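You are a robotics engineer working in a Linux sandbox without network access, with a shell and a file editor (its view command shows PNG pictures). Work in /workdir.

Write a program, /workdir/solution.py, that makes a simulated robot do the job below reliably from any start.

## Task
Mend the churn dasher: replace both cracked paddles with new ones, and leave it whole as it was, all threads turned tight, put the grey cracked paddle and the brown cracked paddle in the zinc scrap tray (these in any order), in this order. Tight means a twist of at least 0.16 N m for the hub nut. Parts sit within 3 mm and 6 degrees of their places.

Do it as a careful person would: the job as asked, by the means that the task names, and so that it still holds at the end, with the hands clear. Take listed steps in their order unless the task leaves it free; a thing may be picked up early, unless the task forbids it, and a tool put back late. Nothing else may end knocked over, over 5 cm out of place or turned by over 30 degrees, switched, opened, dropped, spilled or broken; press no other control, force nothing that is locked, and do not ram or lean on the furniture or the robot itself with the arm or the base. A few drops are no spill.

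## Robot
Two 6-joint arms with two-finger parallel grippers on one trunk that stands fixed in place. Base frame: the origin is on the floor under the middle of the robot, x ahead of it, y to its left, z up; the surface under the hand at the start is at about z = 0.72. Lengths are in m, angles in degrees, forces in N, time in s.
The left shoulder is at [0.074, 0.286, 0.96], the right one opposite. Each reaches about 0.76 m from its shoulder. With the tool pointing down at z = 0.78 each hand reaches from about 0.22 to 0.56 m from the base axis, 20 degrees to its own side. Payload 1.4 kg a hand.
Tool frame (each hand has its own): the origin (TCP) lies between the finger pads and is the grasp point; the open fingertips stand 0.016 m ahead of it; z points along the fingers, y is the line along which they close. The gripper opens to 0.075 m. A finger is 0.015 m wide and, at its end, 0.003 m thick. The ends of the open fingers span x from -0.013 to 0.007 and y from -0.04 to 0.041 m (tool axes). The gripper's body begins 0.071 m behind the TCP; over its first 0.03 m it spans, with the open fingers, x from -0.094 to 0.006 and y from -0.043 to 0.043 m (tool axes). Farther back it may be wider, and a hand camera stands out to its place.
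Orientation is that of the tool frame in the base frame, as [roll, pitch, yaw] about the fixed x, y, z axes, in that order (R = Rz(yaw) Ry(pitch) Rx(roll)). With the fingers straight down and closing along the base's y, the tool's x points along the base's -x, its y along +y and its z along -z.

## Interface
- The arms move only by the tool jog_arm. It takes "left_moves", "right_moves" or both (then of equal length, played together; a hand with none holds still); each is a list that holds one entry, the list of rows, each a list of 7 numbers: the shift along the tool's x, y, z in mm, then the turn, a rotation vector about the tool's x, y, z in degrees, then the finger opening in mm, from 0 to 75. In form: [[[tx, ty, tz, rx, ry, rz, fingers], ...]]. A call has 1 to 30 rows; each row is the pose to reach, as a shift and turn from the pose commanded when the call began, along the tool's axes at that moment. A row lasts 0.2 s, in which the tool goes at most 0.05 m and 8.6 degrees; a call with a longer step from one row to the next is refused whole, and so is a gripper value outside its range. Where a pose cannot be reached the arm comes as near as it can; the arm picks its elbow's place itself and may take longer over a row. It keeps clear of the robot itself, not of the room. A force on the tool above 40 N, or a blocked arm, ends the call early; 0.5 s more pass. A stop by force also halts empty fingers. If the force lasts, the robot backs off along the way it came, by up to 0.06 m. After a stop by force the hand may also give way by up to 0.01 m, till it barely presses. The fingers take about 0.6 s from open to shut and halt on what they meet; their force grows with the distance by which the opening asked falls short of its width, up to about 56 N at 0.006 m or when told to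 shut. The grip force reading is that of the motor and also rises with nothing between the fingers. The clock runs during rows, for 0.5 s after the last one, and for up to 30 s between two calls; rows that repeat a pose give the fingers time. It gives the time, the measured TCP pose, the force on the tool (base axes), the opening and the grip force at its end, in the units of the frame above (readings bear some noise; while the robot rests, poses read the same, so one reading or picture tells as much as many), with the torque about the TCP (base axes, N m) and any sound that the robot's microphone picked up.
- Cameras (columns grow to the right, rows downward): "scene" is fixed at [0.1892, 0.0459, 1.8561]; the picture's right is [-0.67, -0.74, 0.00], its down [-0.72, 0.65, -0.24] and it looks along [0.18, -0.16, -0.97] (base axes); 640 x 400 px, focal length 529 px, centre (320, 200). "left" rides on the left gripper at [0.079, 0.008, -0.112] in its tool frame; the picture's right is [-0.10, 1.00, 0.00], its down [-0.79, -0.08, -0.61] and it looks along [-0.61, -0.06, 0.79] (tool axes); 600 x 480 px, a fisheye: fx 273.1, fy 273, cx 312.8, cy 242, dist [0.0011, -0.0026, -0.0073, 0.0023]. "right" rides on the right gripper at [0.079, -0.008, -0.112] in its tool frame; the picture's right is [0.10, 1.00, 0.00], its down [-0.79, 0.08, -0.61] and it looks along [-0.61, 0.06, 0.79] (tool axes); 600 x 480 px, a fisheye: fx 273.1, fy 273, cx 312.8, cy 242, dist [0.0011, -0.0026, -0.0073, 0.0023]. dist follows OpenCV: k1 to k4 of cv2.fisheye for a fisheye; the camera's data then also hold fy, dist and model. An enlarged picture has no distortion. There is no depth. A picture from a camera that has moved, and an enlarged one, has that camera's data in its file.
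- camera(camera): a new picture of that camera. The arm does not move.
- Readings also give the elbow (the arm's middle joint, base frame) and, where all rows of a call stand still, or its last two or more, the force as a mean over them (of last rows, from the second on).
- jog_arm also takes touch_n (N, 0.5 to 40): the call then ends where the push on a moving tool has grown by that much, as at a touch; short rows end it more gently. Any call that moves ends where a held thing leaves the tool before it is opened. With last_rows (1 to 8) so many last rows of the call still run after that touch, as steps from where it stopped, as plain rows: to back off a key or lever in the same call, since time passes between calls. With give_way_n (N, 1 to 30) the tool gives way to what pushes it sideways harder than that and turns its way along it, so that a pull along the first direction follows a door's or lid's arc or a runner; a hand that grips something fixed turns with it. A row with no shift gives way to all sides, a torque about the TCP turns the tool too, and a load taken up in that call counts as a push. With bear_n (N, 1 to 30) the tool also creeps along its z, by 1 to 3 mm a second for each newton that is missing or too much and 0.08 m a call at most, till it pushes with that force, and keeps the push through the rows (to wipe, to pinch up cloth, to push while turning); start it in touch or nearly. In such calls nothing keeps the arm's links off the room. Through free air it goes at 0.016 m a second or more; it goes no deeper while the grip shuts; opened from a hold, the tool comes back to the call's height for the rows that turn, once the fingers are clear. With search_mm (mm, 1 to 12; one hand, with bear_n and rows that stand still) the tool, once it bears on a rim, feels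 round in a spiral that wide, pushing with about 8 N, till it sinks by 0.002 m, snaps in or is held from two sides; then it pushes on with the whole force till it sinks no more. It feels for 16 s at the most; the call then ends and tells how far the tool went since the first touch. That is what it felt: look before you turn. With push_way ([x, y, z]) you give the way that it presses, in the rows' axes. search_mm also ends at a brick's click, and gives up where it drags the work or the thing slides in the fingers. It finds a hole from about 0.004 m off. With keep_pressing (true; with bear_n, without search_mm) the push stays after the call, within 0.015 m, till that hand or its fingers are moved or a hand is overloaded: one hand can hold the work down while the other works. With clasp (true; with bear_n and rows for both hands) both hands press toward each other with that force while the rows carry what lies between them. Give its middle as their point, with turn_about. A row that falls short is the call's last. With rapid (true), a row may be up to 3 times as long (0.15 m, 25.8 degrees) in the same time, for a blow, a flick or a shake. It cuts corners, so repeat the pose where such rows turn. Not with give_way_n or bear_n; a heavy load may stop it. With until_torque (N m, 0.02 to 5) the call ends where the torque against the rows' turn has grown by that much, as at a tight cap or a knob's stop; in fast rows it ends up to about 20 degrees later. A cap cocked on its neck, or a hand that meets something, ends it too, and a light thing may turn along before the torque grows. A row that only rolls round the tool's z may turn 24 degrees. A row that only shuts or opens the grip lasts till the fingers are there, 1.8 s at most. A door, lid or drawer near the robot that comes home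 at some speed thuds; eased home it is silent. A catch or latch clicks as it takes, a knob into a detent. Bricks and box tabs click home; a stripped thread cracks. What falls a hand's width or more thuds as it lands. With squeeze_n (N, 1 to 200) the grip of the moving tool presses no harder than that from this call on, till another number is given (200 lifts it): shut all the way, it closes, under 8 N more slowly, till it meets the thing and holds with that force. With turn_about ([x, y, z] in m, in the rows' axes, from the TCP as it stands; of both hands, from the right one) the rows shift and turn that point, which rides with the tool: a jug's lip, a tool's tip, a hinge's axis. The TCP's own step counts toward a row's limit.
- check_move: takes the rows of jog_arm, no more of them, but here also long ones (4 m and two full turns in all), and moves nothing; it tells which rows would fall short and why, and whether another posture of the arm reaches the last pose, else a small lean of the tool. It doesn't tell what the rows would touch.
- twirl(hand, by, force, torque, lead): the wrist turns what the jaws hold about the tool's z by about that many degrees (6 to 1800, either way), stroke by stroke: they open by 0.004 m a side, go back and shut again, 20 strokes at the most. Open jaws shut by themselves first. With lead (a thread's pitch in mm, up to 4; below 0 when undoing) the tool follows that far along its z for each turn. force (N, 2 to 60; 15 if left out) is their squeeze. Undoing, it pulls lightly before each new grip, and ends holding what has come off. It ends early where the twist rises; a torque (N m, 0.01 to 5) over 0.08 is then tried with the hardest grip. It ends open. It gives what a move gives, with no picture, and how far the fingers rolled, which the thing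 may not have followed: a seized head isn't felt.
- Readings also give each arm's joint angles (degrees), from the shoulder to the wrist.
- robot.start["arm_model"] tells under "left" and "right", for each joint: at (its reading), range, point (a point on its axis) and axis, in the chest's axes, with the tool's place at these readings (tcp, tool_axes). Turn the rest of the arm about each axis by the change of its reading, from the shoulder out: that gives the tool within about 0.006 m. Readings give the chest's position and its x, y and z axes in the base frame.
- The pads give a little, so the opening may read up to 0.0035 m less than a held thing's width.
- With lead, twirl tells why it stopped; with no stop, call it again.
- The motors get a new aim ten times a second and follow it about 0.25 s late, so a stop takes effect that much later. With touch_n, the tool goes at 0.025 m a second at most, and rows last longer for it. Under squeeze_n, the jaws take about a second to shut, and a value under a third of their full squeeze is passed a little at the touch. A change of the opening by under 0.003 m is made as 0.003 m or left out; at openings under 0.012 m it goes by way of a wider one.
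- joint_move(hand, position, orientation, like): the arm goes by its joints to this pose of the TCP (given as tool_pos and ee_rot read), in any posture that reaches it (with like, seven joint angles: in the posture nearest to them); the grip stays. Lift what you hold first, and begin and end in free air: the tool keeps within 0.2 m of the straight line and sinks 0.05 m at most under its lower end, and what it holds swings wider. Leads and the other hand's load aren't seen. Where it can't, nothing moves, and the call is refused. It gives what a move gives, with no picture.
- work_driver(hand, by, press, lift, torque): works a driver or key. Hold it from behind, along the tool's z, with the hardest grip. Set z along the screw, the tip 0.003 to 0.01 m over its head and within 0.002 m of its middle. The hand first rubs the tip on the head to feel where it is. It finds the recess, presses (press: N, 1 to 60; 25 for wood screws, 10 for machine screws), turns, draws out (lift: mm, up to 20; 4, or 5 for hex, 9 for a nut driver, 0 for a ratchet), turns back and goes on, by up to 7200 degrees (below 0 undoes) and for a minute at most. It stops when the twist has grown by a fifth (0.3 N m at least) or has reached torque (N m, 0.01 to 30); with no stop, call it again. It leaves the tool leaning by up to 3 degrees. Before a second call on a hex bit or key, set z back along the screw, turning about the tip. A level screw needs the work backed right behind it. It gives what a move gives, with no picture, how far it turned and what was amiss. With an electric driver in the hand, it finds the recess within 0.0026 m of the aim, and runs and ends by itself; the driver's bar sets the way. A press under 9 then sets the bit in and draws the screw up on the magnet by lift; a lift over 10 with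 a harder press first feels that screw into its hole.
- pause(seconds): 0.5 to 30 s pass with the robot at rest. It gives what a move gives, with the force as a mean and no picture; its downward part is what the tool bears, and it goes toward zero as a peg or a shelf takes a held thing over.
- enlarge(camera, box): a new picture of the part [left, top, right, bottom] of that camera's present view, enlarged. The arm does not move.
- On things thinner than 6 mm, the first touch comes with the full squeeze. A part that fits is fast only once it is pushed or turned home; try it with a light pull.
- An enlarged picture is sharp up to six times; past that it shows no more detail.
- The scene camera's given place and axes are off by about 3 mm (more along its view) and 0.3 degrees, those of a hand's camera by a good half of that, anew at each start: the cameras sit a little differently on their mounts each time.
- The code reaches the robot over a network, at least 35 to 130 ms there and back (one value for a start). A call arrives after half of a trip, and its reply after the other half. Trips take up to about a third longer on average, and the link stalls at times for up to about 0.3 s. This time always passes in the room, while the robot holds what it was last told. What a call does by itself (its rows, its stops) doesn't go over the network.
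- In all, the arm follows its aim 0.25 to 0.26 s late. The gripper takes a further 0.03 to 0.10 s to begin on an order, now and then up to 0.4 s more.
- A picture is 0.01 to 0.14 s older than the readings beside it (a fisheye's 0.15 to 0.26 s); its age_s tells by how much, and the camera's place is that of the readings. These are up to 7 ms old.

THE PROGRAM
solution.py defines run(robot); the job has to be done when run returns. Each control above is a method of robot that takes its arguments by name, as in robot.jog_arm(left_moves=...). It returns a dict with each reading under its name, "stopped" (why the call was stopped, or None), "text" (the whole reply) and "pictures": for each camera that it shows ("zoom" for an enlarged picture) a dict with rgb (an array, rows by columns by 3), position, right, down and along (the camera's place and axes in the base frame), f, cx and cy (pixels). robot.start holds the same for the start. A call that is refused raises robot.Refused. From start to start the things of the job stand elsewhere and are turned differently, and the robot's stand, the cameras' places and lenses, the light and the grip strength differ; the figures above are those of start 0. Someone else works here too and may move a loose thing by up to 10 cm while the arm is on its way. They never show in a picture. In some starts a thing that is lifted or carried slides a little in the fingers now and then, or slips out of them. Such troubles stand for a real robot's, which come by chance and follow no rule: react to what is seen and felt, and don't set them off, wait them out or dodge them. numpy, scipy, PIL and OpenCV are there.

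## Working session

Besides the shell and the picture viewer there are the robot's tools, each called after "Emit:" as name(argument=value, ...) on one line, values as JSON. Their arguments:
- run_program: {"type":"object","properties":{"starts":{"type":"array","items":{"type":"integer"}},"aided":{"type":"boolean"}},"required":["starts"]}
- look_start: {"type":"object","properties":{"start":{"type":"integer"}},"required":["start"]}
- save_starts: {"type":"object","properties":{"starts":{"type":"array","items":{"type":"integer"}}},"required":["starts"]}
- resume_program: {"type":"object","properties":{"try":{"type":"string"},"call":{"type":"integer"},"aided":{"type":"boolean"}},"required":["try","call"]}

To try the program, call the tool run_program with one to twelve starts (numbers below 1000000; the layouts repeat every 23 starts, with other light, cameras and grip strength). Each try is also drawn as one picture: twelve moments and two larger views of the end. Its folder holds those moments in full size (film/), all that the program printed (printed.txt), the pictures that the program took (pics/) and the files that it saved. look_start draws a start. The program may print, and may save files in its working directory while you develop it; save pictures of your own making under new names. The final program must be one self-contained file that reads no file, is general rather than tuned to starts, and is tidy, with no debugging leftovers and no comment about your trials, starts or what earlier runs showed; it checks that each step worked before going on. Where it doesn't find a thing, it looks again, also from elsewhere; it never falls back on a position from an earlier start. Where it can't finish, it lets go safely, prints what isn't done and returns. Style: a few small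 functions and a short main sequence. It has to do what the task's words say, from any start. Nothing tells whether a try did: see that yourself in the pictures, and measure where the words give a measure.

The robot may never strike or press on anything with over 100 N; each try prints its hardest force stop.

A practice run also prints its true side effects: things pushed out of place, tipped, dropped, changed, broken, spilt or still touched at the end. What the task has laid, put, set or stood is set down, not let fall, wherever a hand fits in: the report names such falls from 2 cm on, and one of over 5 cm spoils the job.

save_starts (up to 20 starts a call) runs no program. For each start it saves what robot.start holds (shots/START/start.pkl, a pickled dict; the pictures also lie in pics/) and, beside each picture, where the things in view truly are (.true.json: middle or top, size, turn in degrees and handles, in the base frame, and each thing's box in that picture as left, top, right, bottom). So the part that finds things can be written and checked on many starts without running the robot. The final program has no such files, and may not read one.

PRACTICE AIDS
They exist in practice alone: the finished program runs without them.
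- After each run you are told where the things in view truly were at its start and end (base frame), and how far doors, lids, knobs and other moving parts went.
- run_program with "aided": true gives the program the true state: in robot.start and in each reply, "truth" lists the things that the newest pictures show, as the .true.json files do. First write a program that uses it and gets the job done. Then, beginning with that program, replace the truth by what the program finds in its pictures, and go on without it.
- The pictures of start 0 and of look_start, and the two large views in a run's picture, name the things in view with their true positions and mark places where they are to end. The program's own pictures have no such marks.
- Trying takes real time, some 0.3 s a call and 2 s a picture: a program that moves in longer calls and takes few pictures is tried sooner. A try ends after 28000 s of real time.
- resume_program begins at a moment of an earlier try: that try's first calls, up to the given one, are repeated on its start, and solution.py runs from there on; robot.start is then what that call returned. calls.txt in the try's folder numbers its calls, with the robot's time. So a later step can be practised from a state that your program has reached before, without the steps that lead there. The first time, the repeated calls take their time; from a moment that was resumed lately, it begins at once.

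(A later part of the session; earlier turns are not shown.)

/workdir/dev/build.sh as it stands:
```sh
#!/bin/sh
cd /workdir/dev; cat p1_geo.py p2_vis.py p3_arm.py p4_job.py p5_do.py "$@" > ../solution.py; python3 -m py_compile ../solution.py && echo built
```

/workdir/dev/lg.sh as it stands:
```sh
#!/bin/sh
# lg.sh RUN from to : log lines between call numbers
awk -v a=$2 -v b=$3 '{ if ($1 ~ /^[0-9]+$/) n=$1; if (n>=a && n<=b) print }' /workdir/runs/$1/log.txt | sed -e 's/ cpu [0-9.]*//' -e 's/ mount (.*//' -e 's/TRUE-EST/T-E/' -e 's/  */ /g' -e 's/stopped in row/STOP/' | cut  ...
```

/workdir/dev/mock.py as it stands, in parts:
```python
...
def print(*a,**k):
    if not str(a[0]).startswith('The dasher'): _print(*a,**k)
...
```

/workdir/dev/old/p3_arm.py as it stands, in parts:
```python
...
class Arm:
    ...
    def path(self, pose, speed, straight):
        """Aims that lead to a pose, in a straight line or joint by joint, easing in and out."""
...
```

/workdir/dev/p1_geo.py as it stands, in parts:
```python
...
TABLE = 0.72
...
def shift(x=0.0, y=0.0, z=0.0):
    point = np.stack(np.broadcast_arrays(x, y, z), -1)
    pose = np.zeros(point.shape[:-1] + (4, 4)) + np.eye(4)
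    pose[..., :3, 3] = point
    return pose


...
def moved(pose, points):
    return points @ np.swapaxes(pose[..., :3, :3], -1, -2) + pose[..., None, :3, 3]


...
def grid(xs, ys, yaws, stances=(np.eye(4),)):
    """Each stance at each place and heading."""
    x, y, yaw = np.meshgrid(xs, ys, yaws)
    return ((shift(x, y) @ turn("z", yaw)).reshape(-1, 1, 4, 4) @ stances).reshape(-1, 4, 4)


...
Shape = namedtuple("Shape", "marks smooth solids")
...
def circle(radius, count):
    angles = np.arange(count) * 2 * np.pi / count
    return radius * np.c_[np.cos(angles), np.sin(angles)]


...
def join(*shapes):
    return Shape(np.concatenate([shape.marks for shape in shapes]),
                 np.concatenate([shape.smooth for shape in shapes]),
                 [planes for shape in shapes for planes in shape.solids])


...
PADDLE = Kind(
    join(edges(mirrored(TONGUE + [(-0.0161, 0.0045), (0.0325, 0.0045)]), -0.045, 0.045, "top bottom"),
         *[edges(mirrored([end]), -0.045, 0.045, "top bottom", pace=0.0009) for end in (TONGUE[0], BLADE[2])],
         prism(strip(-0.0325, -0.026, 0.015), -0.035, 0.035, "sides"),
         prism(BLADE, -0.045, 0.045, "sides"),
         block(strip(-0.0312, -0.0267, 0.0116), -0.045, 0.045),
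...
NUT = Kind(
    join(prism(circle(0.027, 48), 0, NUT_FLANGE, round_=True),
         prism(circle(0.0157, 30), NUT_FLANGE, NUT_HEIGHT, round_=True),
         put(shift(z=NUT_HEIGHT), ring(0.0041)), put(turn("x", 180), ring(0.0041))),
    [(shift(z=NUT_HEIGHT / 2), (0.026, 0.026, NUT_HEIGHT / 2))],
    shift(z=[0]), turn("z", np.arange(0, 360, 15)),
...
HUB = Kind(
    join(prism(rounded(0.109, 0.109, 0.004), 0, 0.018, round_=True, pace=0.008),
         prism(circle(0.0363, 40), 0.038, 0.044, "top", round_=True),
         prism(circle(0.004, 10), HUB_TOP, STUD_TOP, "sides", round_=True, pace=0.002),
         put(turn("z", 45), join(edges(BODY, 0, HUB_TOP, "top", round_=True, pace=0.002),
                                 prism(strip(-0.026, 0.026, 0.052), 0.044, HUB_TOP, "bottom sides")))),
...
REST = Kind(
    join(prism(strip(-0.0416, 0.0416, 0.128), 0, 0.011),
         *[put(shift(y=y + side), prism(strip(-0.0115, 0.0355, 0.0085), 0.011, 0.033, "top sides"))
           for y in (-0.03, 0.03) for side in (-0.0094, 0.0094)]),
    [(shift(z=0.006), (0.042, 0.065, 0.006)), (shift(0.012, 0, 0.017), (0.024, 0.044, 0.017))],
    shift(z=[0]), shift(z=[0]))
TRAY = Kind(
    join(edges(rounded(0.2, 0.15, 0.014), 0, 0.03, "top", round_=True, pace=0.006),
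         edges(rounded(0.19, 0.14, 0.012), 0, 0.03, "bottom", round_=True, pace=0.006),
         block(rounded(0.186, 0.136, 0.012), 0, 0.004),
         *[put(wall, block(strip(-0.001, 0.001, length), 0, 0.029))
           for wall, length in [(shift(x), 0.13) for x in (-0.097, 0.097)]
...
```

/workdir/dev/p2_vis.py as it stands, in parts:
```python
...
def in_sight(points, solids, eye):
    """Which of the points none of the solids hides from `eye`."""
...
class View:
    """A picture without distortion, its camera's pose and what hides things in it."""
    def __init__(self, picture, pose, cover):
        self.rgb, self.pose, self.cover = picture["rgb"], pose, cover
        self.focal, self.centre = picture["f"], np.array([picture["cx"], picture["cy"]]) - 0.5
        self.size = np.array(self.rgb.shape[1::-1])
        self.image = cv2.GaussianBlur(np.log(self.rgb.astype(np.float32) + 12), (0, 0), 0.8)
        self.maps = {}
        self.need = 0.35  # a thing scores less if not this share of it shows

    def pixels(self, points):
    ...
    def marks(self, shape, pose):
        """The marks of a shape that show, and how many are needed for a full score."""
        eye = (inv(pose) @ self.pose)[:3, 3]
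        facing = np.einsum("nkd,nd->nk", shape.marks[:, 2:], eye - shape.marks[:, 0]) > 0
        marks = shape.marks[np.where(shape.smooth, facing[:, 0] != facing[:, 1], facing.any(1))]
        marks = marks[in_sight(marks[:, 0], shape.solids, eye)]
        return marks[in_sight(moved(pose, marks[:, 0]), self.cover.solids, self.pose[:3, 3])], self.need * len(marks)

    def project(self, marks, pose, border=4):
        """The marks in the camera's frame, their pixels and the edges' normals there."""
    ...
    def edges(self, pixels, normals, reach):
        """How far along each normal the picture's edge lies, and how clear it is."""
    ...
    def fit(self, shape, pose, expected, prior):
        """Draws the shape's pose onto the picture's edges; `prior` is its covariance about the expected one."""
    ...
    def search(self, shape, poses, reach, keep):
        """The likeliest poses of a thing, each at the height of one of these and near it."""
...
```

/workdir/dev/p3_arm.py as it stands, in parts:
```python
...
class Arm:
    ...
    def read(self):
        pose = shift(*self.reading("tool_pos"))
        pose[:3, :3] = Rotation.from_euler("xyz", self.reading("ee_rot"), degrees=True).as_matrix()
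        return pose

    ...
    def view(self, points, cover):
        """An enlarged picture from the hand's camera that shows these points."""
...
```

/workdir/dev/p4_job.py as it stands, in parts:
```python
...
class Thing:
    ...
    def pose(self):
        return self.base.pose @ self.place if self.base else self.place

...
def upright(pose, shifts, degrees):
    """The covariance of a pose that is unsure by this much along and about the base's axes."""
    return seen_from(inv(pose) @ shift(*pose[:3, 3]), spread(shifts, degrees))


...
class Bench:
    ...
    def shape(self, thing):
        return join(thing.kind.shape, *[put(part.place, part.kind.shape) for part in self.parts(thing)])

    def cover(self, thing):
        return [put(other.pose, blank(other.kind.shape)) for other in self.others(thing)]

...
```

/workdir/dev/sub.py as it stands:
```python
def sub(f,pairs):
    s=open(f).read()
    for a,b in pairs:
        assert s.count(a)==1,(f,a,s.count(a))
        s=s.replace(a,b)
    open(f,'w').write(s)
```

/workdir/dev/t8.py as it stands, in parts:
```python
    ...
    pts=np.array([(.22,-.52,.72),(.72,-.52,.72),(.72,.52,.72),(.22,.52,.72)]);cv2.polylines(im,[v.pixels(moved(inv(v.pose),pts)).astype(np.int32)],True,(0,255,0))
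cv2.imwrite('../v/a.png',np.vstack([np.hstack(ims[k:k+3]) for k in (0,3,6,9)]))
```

```bash
cd /workdir/dev; cat > ld2.py <<'EOF'
import sys,glob,pickle,time,types,os
exec(''.join(open('/workdir/dev/%s.py'%f).read() for f in('p1_geo','p2_vis','p3_arm','p4_job','p5_do')))
np.set_printoptions(precision=2,suppress=True,linewidth=200)
def load(f):
    d=pickle.load(open(f,'rb'));v=View(dict(rgb=cv2.imread(d['pic'])[:,:,::-1],f=d['f'],cx=d['c'][0]+.5,cy=d['c'][1]+.5),d['pose'],d['cover'] and Shape(*d['cover']));d['sh']=Shape(*d['shape'])
    return d,v
def terr(d,P):
    k=d['kind'];kind=NUT if 'nut' in k else HUB if 'dasher' in k else TRAY if 'tray' in k else REST if 'rest' in k else PADDLE
    c=(P@shift(z=.012 if kind is NUT else .075 if kind is HUB else .015 if kind is TRAY else .0165 if kind is REST else 0))[:3,3]
    key={id(NUT):'hub nut',id(HUB):'dasher hub',id(TRAY):'tray',id(REST):'rest',id(PADDLE):'paddle'}[id(kind)]
    t=[t for t in d['truth'] if key in t['name'] and 'centre' in t and (key=='rest' or 'rest' not in t['name'])]
    if not t: return 999
    return min(norm(t['centre']-c) for t in t)*1e3
def draw(view,items,z=1.0):
    im=cv2.resize((255*(view.rgb[:,:,::-1]/255.)**.6).astype(np.uint8),None,fx=z,fy=z,interpolation=cv2.INTER_CUBIC)
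    for (s,T),col in zip(items,[(0,255,0),(255,0,255),(0,255,255),(255,255,0)]*5):
        for a in view.project(view.marks(s,T)[0],T)[1]: cv2.circle(im,tuple(np.round(((a+.5)*z-.5)*8).astype(int)),9,col,-1,cv2.LINE_AA,3)
    return im
def tile(ims,out,cols=3,S=640):
    o=[]
    for im in ims:
        k=S/max(im.shape);im=cv2.resize(im,None,fx=k,fy=k,interpolation=cv2.INTER_AREA);t=np.zeros((S,S,3),np.uint8);t[:im.shape[0],:im.shape[1]]=im[:S,:S];o.append(t)
    while len(o)%cols: o.append(o[0]*0)
    cv2.imwrite(out,np.vstack([np.hstack(o[i:i+cols]) for i in range(0,len(o),cols)]))
EOF
cat > t32.py <<'EOF'
exec(open('ld2.py').read())
rows=[]
for f in sorted(glob.glob('/workdir/runs/013_start*/ov/*.pkl')):
    d,v=load(f);tag=os.path.basename(f)[4:-4]
    m,need=v.marks(d['sh'],d['fit']);full=need/v.need
    pts,pix,nor=v.project(m,d['fit'])
    if len(pts)<20: continue
    c=v.edges(pix,nor,1)[2].sum()
    rows.append((f.split('/')[3][9:],os.path.basename(f)[:3],tag,d['score'],c,len(pts),full,terr(d,d['fit']),v.focal))
pickle.dump(rows,open('../v/rows.pkl','wb'))
for r in rows:
    if r[2].startswith('find') and ('paddle' in r[2] and 'rest' not in r[2] or 'nut' in r[2]): print(r[:3],'old %.2f new %.2f n %d full %d err %.0f f %.0f'%(r[3],r[4]/(10+max(r[5],.8*r[6])),r[5],r[6],r[7],r[8]))
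EOF
OMP_NUM_THREADS=1 python3 t32.py
```

```text
('0', '063', 'find_hub_nut') old 0.75 new 0.75 n 138 full 138 err 1 f 315
('0', '064', 'find_hub_nut') old 0.64 new 0.64 n 138 full 138 err 1 f 1164
('11', '130', 'find_brown_paddle') old 0.75 new 0.41 n 136 full 301 err 140 f 268
('11', '131', 'find_brown_paddle') old 0.75 new 0.44 n 136 full 301 err 136 f 1026
('11', '251', 'find_hub_nut') old 0.70 new 0.70 n 132 full 132 err 2 f 315
('11', '252', 'find_hub_nut') old 0.59 new 0.59 n 132 full 132 err 1 f 1266
('13', '088', 'find_hub_nut') old 0.69 new 0.69 n 136 full 136 err 1 f 322
('13', '089', 'find_hub_nut') old 0.62 new 0.62 n 136 full 136 err 1 f 1004
('14', '365', 'find_brown_paddle') old 0.72 new 0.72 n 300 full 300 err 3 f 261
('14', '366', 'find_brown_paddle') old 0.74 new 0.74 n 300 full 300 err 3 f 639
('14', '394', 'find_grey_paddle') old 0.80 new 0.41 n 121 full 301 err 129 f 282
('14', '395', 'find_grey_paddle') old 0.74 new 0.38 n 121 full 301 err 129 f 947
('16', '396', 'find_brown_paddle') old 0.61 new 0.61 n 249 full 299 err 6 f 140
('16', '397', 'find_brown_paddle') old 0.64 new 0.65 n 299 full 299 err 2 f 638
('2', '382', 'find_grey_paddle') old 0.64 new 0.64 n 276 full 300 err 4 f 181
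('2', '383', 'find_grey_paddle') old 0.60 new 0.60 n 300 full 300 err 5 f 625
('20', '341', 'find_brown_paddle') old 0.76 new 0.76 n 298 full 300 err 1 f 264
('20', '342', 'find_brown_paddle') old 0.77 new 0.77 n 298 full 300 err 1 f 645
('20', '370', 'find_grey_paddle') old 0.71 new 0.71 n 227 full 226 err 1 f 271
('20', '371', 'find_grey_paddle') old 0.79 new 0.79 n 228 full 228 err 1 f 599
('3', '300', 'find_brown_paddle') old 0.17 new 0.17 n 200 full 235 err 77 f 269
('3', '301', 'find_brown_paddle') old 0.24 new 0.16 n 209 full 236 err 167 f 1463
('3', '302', 'find_brown_paddle') old 0.33 new 0.14 n 46 full 300 err 108 f 1248
('3', '305', 'find_brown_paddle') old 0.48 new 0.25 n 125 full 289 err 150 f 140
('3', '306', 'find_brown_paddle') old 0.25 new 0.15 n 140 full 301 err 148 f 1561
('3', '307', 'find_brown_paddle') old 0.30 new 0.14 n 110 full 299 err 226 f 1570
('3', '308', 'find_brown_paddle') old 0.18 new 0.10 n 136 full 296 err 131 f 1347
('3', '311', 'find_brown_paddle') old 0.71 new 0.37 n 123 full 300 err 86 f 140
('3', '312', 'find_brown_paddle') old 0.26 new 0.23 n 208 full 298 err 67 f 819
('3', '313', 'find_brown_paddle') old 0.92 new 0.48 n 120 full 298 err 131 f 504
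('7', '248', 'find_hub_nut') old 0.68 new 0.67 n 135 full 135 err 5 f 307
('7', '249', 'find_hub_nut') old 0.63 new 0.63 n 136 full 136 err 5 f 859
('7', '347', 'find_brown_paddle') old 0.40 new 0.18 n 59 full 298 err 86 f 183
('7', '349', 'find_brown_paddle') old 0.31 new 0.31 n 210 full 240 err 133 f 1308
('7', '353', 'find_brown_paddle') old 0.55 new 0.40 n 140 full 228 err 98 f 250
('7', '354', 'find_brown_paddle') old 0.45 new 0.36 n 163 full 255 err 98 f 1029
('7', '362', 'find_brown_paddle') old 0.65 new 0.34 n 120 full 300 err 96 f 140
('7', '365', 'find_brown_paddle') old 0.54 new 0.48 n 221 full 300 err 271 f 259
('7', '366', 'find_brown_paddle') old 0.56 new 0.50 n 213 full 300 err 257 f 1044
```

```bash
cd /workdir/dev; cat > t33.py <<'EOF'
exec(open('ld2.py').read())
ims=[]
for a in sys.argv[1:]:
    r,n=a.split('/');f=glob.glob('/workdir/runs/%s/ov/%s*.pkl'%(r if '_' in r else '013_start'+r,n))[0];d,v=load(f);im=draw(v,[(d['sh'],d['fit'])]);cv2.putText(im,a,(5,30),0,1,(0,255,255),2);ims.append(im)
tile(ims,'../v/a.png')
EOF
python3 t33.py 7/347 7/353 7/362 7/365 7/366 3/313; ./lg.sh 013_start7 325 370 260
```

```text
325 549.8 r move<reach_nut<tighten<screw_on_nu 3 [509.6 -228.6 881.1|-179.8 18.4 -171.7] err (3.1 0.4 1.1|0.2 -0.7 0.0) q [60.] F [-4. -1. 0.] Mz 0.04 op 60.0 T-E [-4. -1. 1.] yaw 88.0/-1 tilt 0/0
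326 550.8 r fingers<tighten<screw_on_nut 1 [509.6 -228.4 881.2|-179.8 18.4 -171.7] err (3.1 0.6 1.2|0.2 -0.7 0.0) q [60.] F [-1. -2. 1.] Mz 0.02 op 30.0 T-E [-4. -1. 1.] yaw 88.0/-1 tilt 0/0
327 551.9 r tighten<screw_on_nut 3 [509.8 -229.0 881.3|-179.9 18.3 -178.6] err (0.0 -0.3 0.1|0.1 0.0 1.2) q [60.] F [-1. -2. 0.] Mz 0.20 op 30.0 T-E [-4. -1. 0.] yaw 81.0/-1 tilt 0/0
328 552.9 r tighten<screw_on_nut 2 [509.7 -229.0 881.2|-179.9 18.3 177.8] err (-0.1 -0.2 -0.0|0.1 0.0 1.6) q [59.] F [ 1. -2. 2.] Mz 0.28 op 30.0 T-E [-4. -1. 0.] yaw 77.0/-1 tilt 0/0
329 553.9 r tighten<screw_on_nut 2 [509.9 -229.0 881.2|-179.9 18.4 174.3] err (0.1 -0.0 -0.0|0.1 -0.1 2.0) q [59.] F [-1. -1. 2.] Mz 0.33 op 30.0 T-E [-4. -1. 0.] yaw 74.0/-1 tilt 0/0
330 555.1 r tighten<screw_on_nut 2 [509.8 -229.1 881.0|-179.8 18.4 170.6] err (-0.1 -0.0 -0.3|-0.0 -0.0 2.3) q [59.] F [-5. -3. -0.] Mz 0.46 op 30.0 T-E [-4. -1. 0.] yaw 70.0/-1 tilt 0/0
331 556.0 r fingers<tighten<screw_on_nut 1 [509.5 -229.6 880.8|-179.7 18.4 168.9] err (-0.4 -0.5 -0.5|-0.1 -0.0 0.5) q [59.] F [-3. -1. -1.] Mz 0.06 op 60.0 T-E [-4. -1. 0.] yaw 71.0/-1 tilt 0/0
332 557.4 r back_off<tighten<screw_on_nut 4 [493.4 -228.0 926.8|-179.7 18.4 168.7] err (-0.7 -1.7 -1.4|-0.1 0.0 -0.1) q [57.] F [-2. -0. -2.] Mz 0.05 op 60.0 T-E [-4. -1. 0.] yaw 71.0/-1 tilt 0/0
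===== scrap 1 at call 332
333 561.0 r travel<pick<scrap 12 [309.5 -171.1 808.7|176.7 -62.2 -56.6] err (-2.5 -4.7 -3.0|-1.1 0.8 0.0) q [91.] F [-0. -3. 2.] Mz -0.01 op 75.0 
 LOOK brown paddle #335 [0.56 0.55 0.54] n264 d(-4.9 1.5 -1.9|-0.6 0.1 0.5) T-E [ 3. -3. -1.] yaw -150.0/-149 tilt 0/1 
336 563.9 r move<pick<scrap 3 [314.6 -186.7 794.5|176.6 -62.4 -56.1] err (-3.4 -3.0 -3.1|-0.7 0.6 -0.0) q [95.] F [-0. 1. 1.] Mz -0.04 op 75.0 
337 565.1 r move<pick<scrap 3 [326.8 -204.8 784.6|177.0 -62.2 -56.7] err (-2.5 -2.0 -1.4|-0.4 0.5 -0.2) q [97.] F [-0. 2. -2.] Mz -0.06 op 75.0 
338 565.9 r move<pick<scrap 1 [329.5 -202.5 784.4|179.1 -62.0 -58.4] err (0.3 0.3 -1.6|0.3 -0.2 -0.1) q [97.] F [-1. -0. -0.] Mz 0.01 op 75.0 
339 567.0 r fingers<pick<scrap 1 [330.2 -201.9 784.5|179.1 -61.8 -58.2] err (0.9 0.9 -1.5|0.5 -0.1 0.1) q [97.] F [-1. 1. -0.] Mz -0.02 op 0.0 
340 568.4 r fingers<pick<scrap 1 [330.2 -201.9 784.6|179.5 -61.8 -58.6] err (0.9 0.8 -1.4|0.6 -0.3 0.1) q [97.] F [-1. 1. -1.] Mz -0.04 op 75.0 
341 569.8 r back_off<pick<scrap 4 [307.7 -164.1 807.0|-179.5 -61.8 -59.6] err (0.1 -0.1 -1.2|0.3 -0.4 -0.2) q [91.] F [ 0. -0. -0.] Mz 0.06 op 75.0 
!!! the fingers missed the brown paddle
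342 571.7 r travel<pick<scrap 6 [307.5 -164.0 809.2|178.9 -62.1 -58.3] err (0.6 0.7 -0.1|0.2 -0.2 -0.1) q [90.] F [ 0. 0. -1.] Mz 0.03 op 75.0 
 LOOK brown paddle #344 [0.21 0.2 0.19] n265 d(6.8 -9.0 -0.5|-0.8 -0.3 -2.0) NONE T-E [ 29. -46. -40.] yaw -150.0/-149 tilt 90/1 
!!! the brown paddle is not where it was
345 576.3 r travel<overlook<outlooks<find 11 [330.5 -210.9 916.8|179.8 14.4 -163.8] err (-2.8 -1.0 -3.2|0.0 0.6 -0.1) q [102.] F [-0. 1. 2.] Mz 0.02 op 75.0 
351 586.1 r travel<overlook<outlooks<find 5 [332.5 -210.9 917.5|179.9 14.7 -113.7] err (-0.7 -1.0 -2.5|-0.2 0.2 -0.1) q [100.] F [ 0. -1. -1.] Mz -0.08 op 75.0 
 FIND brown paddle #347 [0.4 0.36 0.33] n59 d(-41.4 -13.6 -0.2|-0.0 0.0 7.5) #348 [0.] n299 d(0.0 0.0 0.0|0.0 0.0 0.0) #349 [0.31 0.3 0.28] n210 d(-0.8 0.6 -0.1|0.9 0.1 3.6) #350 [0.] n299 d(0.0 0.0 0.0|0.0 0.0 0.0) #353 [0.55 0.42 0.41] n142 d(20.6 68.2 38.8|
355 599.0 r withdraw<travel<pick<scrap 11 [237.6 -501.5 977.3|-179.9 -0.4 149.7] err (-2.4 -1.5 -2.7|0.1 0.4 -0.3) q [80.] F [-2. 3. -2.] Mz 0.04 op 75.0 
356 605.1 l travel<pick<scrap 26 [488.6 -75.0 806.6|-179.1 61.6 137.4] err (-2.0 0.5 -1.3|-0.0 0.6 -0.2) q [92.] F [ 1. -1. 2.] Mz 0.01 op 75.0 
 LOOK brown paddle #358 [0.17 0.16 0.15] n177 d(-1.2 -0.1 -0.1|-0.1 -0.1 2.0) NONE T-E [ 8. -87. 44.] yaw 45.0/47 tilt 0/0 
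!!! the brown paddle is not where it was
359 612.5 l withdraw<travel<overlook<outlooks< 26 [240.1 501.2 981.9|179.6 0.6 -150.0] err (0.1 1.2 1.9|0.6 -0.3 -0.0) q [83.] F [ 0. -1. -0.] Mz -0.01 op 75.0 
360 616.7 r travel<overlook<outlooks<find 18 [527.2 -109.3 918.7|179.0 24.9 -159.4] err (-1.5 2.1 -1.3|0.8 0.4 0.3) q [44.] F [-4. -2. -1.] Mz 0.04 op 75.0 
363 626.1 r travel<overlook<outlooks<find 5 [528.0 -111.9 918.5|179.9 24.9 -109.5] err (-0.7 -0.6 -1.5|-0.1 0.1 -0.2) q [29.] F [-7. -2. -2.] Mz -0.04 op 75.0 
 FIND brown paddle #362 [0.65 0.64 0.58] n120 d(-1.1 2.1 -0.1|178.9 13.9 9.4) #365 [0.54 0.53 0.52] n221 d(6.9 8.4 -0.2|121.3 132.6 8.8) #366 [0.56 0.35 0.16] n213 d(-9.8 -11.3 1.1|-119.4 -134.3 -8.6) T-E [-108. -218. 83.] yaw 45.0/-132 tilt 0/90 [644.9 19.7 7
!!! no hand can move the brown paddle to its place
!!! no hand can move the brown paddle to its place
!!! no hand can move the brown paddle to its place
!!! no hand can move the brown paddle to its place
!!! no hand can move the brown paddle to its place
!!! no hand can move the brown paddle to its place
!!! no hand can move the brown paddle to its place
!!! no hand can move the brown paddle to its place
!!! no hand can move the brown paddle to its place
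!!! no hand can move the brown paddle to its place
366 627.2 r withdraw<clear_away 18 [528.1 -112.2 918.8|-180.0 24.9 -109.6] err (288.1 387.8 -61.2|9.7 -26.6 98.6) q [29.] F [-4. -1. -1.] Mz -0.02 op 75.0 
end at 366 of 367 (jog_arm)
```

View /workdir/v/a.png

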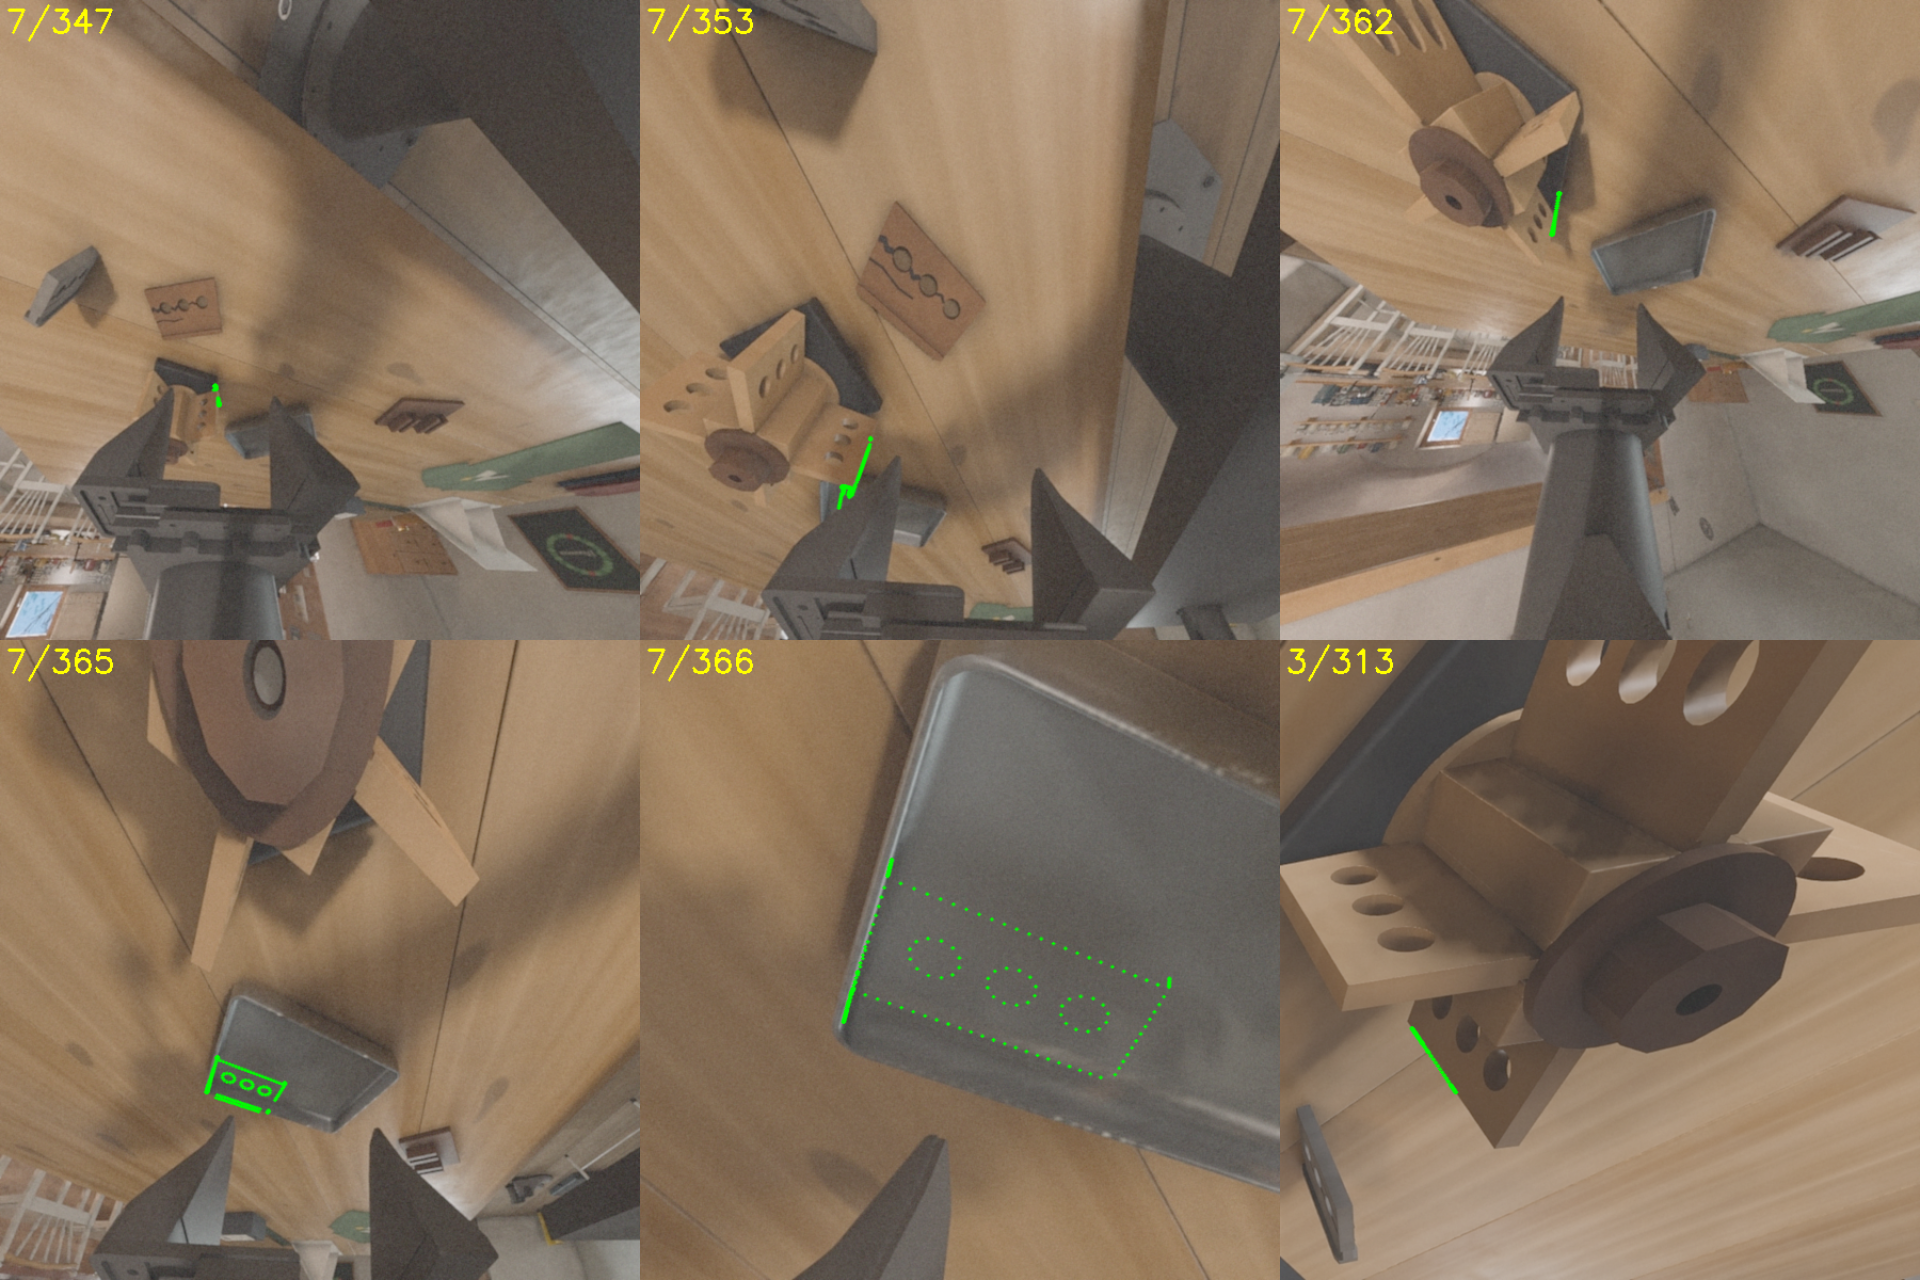

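```bash
cd /workdir/dev; cat > ed.py <<'EOF'
from sub import sub
sub('p2_vis.py',[
("""        self.maps = {}
        self.need = 0.35  # a thing scores less if not this share of it shows
""","""        self.maps = {}
        self.wary = False  # for a lost thing: most of it has to show, and marks that crowd count once
"""),
("""        return marks[in_sight(moved(pose, marks[:, 0]), self.cover.solids, self.pose[:3, 3])], self.need * len(marks)
""","""        if self.wary:
            points = moved(inv(self.pose) @ pose, marks[:, 0])
            cells = (points[:, :2] / points[:, 2:] * points[:, 2].mean() / 0.004).round()
            marks = marks[np.unique(cells @ (1, 1000), return_index=True)[1]]
        shown = in_sight(moved(pose, marks[:, 0]), self.cover.solids, self.pose[:3, 3])
        return marks[shown], (0.8 if self.wary else 0.35) * len(marks)
""")])
EOF
python3 ed.py
cat > t34.py <<'EOF'
exec(open('ld2.py').read())
ims=[]
for f in sorted(glob.glob('/workdir/runs/013_start*/ov/*find*.pkl')):
    d,v=load(f);k=d['kind']
    if 'dasher' in k or 'tray' in k or 'rest' in k: continue
    kind=NUT if 'nut' in k else PADDLE;v.wary=True
    st=d['fit'];fit=v.fit(kind.shape,st,st,upright(st,(0.01,0.01,0.003),(1.5,1.5,8)))
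    s='%s %s f %.0f stored: old %.2f new %.2f err %.0f'%(f.split('/')[3][9:],os.path.basename(f)[:-4],v.focal,d['score'],fit.score,terr(d,fit.pose))
    if v.focal<350:
        T=[t for t in d['truth'] if ('nut' in t['name'] if kind is NUT else 'paddle' in t['name'] and 'rest' not in t['name']) and t['centre'][2]<.745 and (kind is NUT or t.get('tilt',0)>45)]
        if T:
            c=np.array(T[0]['centre'][:2])+(.03,-.03);half=180/sum(kind.twins[:,2,2]>0);yaws=np.arange(-half,half,10);xs,ys=np.add.outer(c,np.linspace(-.16,.16,5));t0=time.time()
            places=shift(z=TABLE)@grid(xs,ys,yaws,kind.stances);S=v.search(kind.shape,places,.55*.08,8)
            F=sorted((v.fit(kind.shape,p,p,upright(p,(0.01,0.01,0.003),(1.5,1.5,8))) for p in S),key=lambda f:-f.score)
            s+=' | '+' '.join('%.2f/%.0f'%(x.score,terr(d,x.pose)) for x in F)+' t %.1f'%(time.time()-t0)
    print(s,flush=True)
EOF
OMP_NUM_THREADS=1 python3 t34.py
```

```text
0 063_find_hub_nut f 315 stored: old 0.75 new 0.73 err 1 | 0.73/1 0.72/1 0.28/120 0.25/120 0.15/354 0.13/193 0.13/192 0.12/159 t 0.6
0 064_find_hub_nut f 1164 stored: old 0.64 new 0.60 err 2
11 130_find_brown_paddle f 268 stored: old 0.75 new 0.09 err 139 | 0.63/3 0.62/2 0.62/3 0.62/3 0.44/2 0.42/2 0.19/92 0.00/221 t 5.3
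11 131_find_brown_paddle f 1026 stored: old 0.75 new 0.08 err 135
11 251_find_hub_nut f 315 stored: old 0.70 new 0.67 err 2 | 0.66/2 0.66/2 0.24/250 0.23/251 0.15/110 0.13/85 0.11/173 0.08/174 t 0.5
11 252_find_hub_nut f 1266 stored: old 0.59 new 0.56 err 1
13 088_find_hub_nut f 322 stored: old 0.69 new 0.67 err 1 | 0.67/1 0.66/1 0.15/256 0.14/237 0.13/237 0.11/153 0.10/169 0.07/153 t 0.5
13 089_find_hub_nut f 1004 stored: old 0.62 new 0.63 err 1
14 365_find_brown_paddle f 261 stored: old 0.72 new 0.69 err 3 | 0.71/2 0.68/3 0.55/2 0.55/2 0.33/3 0.19/233 0.00/268 0.00/320 t 5.3
14 366_find_brown_paddle f 639 stored: old 0.74 new 0.74 err 3
14 394_find_grey_paddle f 282 stored: old 0.80 new 0.00 err 129 | 0.69/2 0.69/2 0.67/2 0.67/2 0.35/4 0.34/3 0.20/306 0.00/238 t 5.5
14 395_find_grey_paddle f 947 stored: old 0.74 new 0.00 err 129
16 396_find_brown_paddle f 140 stored: old 0.61 new 0.72 err 6 | 0.72/6 0.68/6 0.55/7 0.38/58 0.35/51 0.29/60 0.27/65 0.27/62 t 5.0
16 397_find_brown_paddle f 638 stored: old 0.64 new 0.73 err 2
2 382_find_grey_paddle f 181 stored: old 0.64 new 0.60 err 3 | 0.60/3 0.59/3 0.40/4 0.39/4 0.26/165 0.00/256 0.00/243 0.00/86 t 6.4
2 383_find_grey_paddle f 625 stored: old 0.60 new 0.60 err 4
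20 341_find_brown_paddle f 264 stored: old 0.76 new 0.70 err 2 | 0.70/1 0.70/1 0.70/1 0.69/1 0.55/2 0.53/2 0.39/3 0.38/3 t 7.9
20 342_find_brown_paddle f 645 stored: old 0.77 new 0.73 err 1
20 370_find_grey_paddle f 271 stored: old 0.71 new 0.72 err 1 | 0.73/1 0.73/1 0.73/1 0.72/1 0.40/2 0.38/2 0.07/85 0.00/223 t 9.9
20 371_find_grey_paddle f 599 stored: old 0.79 new 0.77 err 1
3 300_find_brown_paddle f 269 stored: old 0.17 new 0.18 err 75 | 0.63/1 0.57/1 0.33/9 0.30/92 0.30/93 0.27/92 0.22/96 0.00/125 t 14.3
3 301_find_brown_paddle f 1463 stored: old 0.24 new 0.08 err 166
3 302_find_brown_paddle f 1248 stored: old 0.33 new 0.00 err 108
3 305_find_brown_paddle f 140 stored: old 0.48 new 0.14 err 149 | 0.59/2 0.59/2 0.40/2 0.32/1 0.32/2 0.24/177 0.22/97 0.15/186 t 11.3
3 306_find_brown_paddle f 1561 stored: old 0.25 new 0.11 err 148
3 307_find_brown_paddle f 1570 stored: old 0.30 new 0.05 err 225
3 308_find_brown_paddle f 1347 stored: old 0.18 new 0.09 err 131
3 311_find_brown_paddle f 140 stored: old 0.71 new 0.00 err 87 | 0.28/1 0.28/89 0.25/67 0.23/92 0.00/121 0.00/121 0.00/124 0.00/120 t 11.4
3 312_find_brown_paddle f 819 stored: old 0.26 new 0.12 err 67
3 313_find_brown_paddle f 504 stored: old 0.92 new 0.00 err 131
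7 248_find_hub_nut f 307 stored: old 0.68 new 0.65 err 5 | 0.66/5 0.65/5 0.17/56 0.17/140 0.16/140 0.15/58 0.13/83 0.12/79 t 1.3
7 249_find_hub_nut f 859 stored: old 0.63 new 0.61 err 5
7 347_find_brown_paddle f 183 stored: old 0.40 new 0.00 err 86 | 0.60/3 0.59/3 0.59/3 0.57/3 0.42/6 0.41/1 0.39/10 0.38/4 t 8.7
7 348_find_brown_paddle f 777 stored: old 0.00 new 0.00 err 212
7 349_find_brown_paddle f 1308 stored: old 0.31 new 0.22 err 133
7 350_find_brown_paddle f 809 stored: old 0.00 new 0.00 err 209
7 353_find_brown_paddle f 250 stored: old 0.55 new 0.34 err 98 | 0.58/3 0.58/3 0.57/3 0.57/3 0.56/3 0.35/1 0.34/1 0.22/50 t 6.8
7 354_find_brown_paddle f 1029 stored: old 0.45 new 0.30 err 97
7 362_find_brown_paddle f 140 stored: old 0.65 new 0.10 err 96 | 0.28/60 0.28/61 0.25/51 0.24/58 0.24/67 0.23/54 0.23/56 0.22/56 t 4.3
7 365_find_brown_paddle f 259 stored: old 0.54 new 0.27 err 273 | 0.32/152 0.29/114 0.29/143 0.22/63 0.21/63 0.20/97 0.18/73 0.12/67 t 7.7
7 366_find_brown_paddle f 1044 stored: old 0.56 new 0.27 err 257
```

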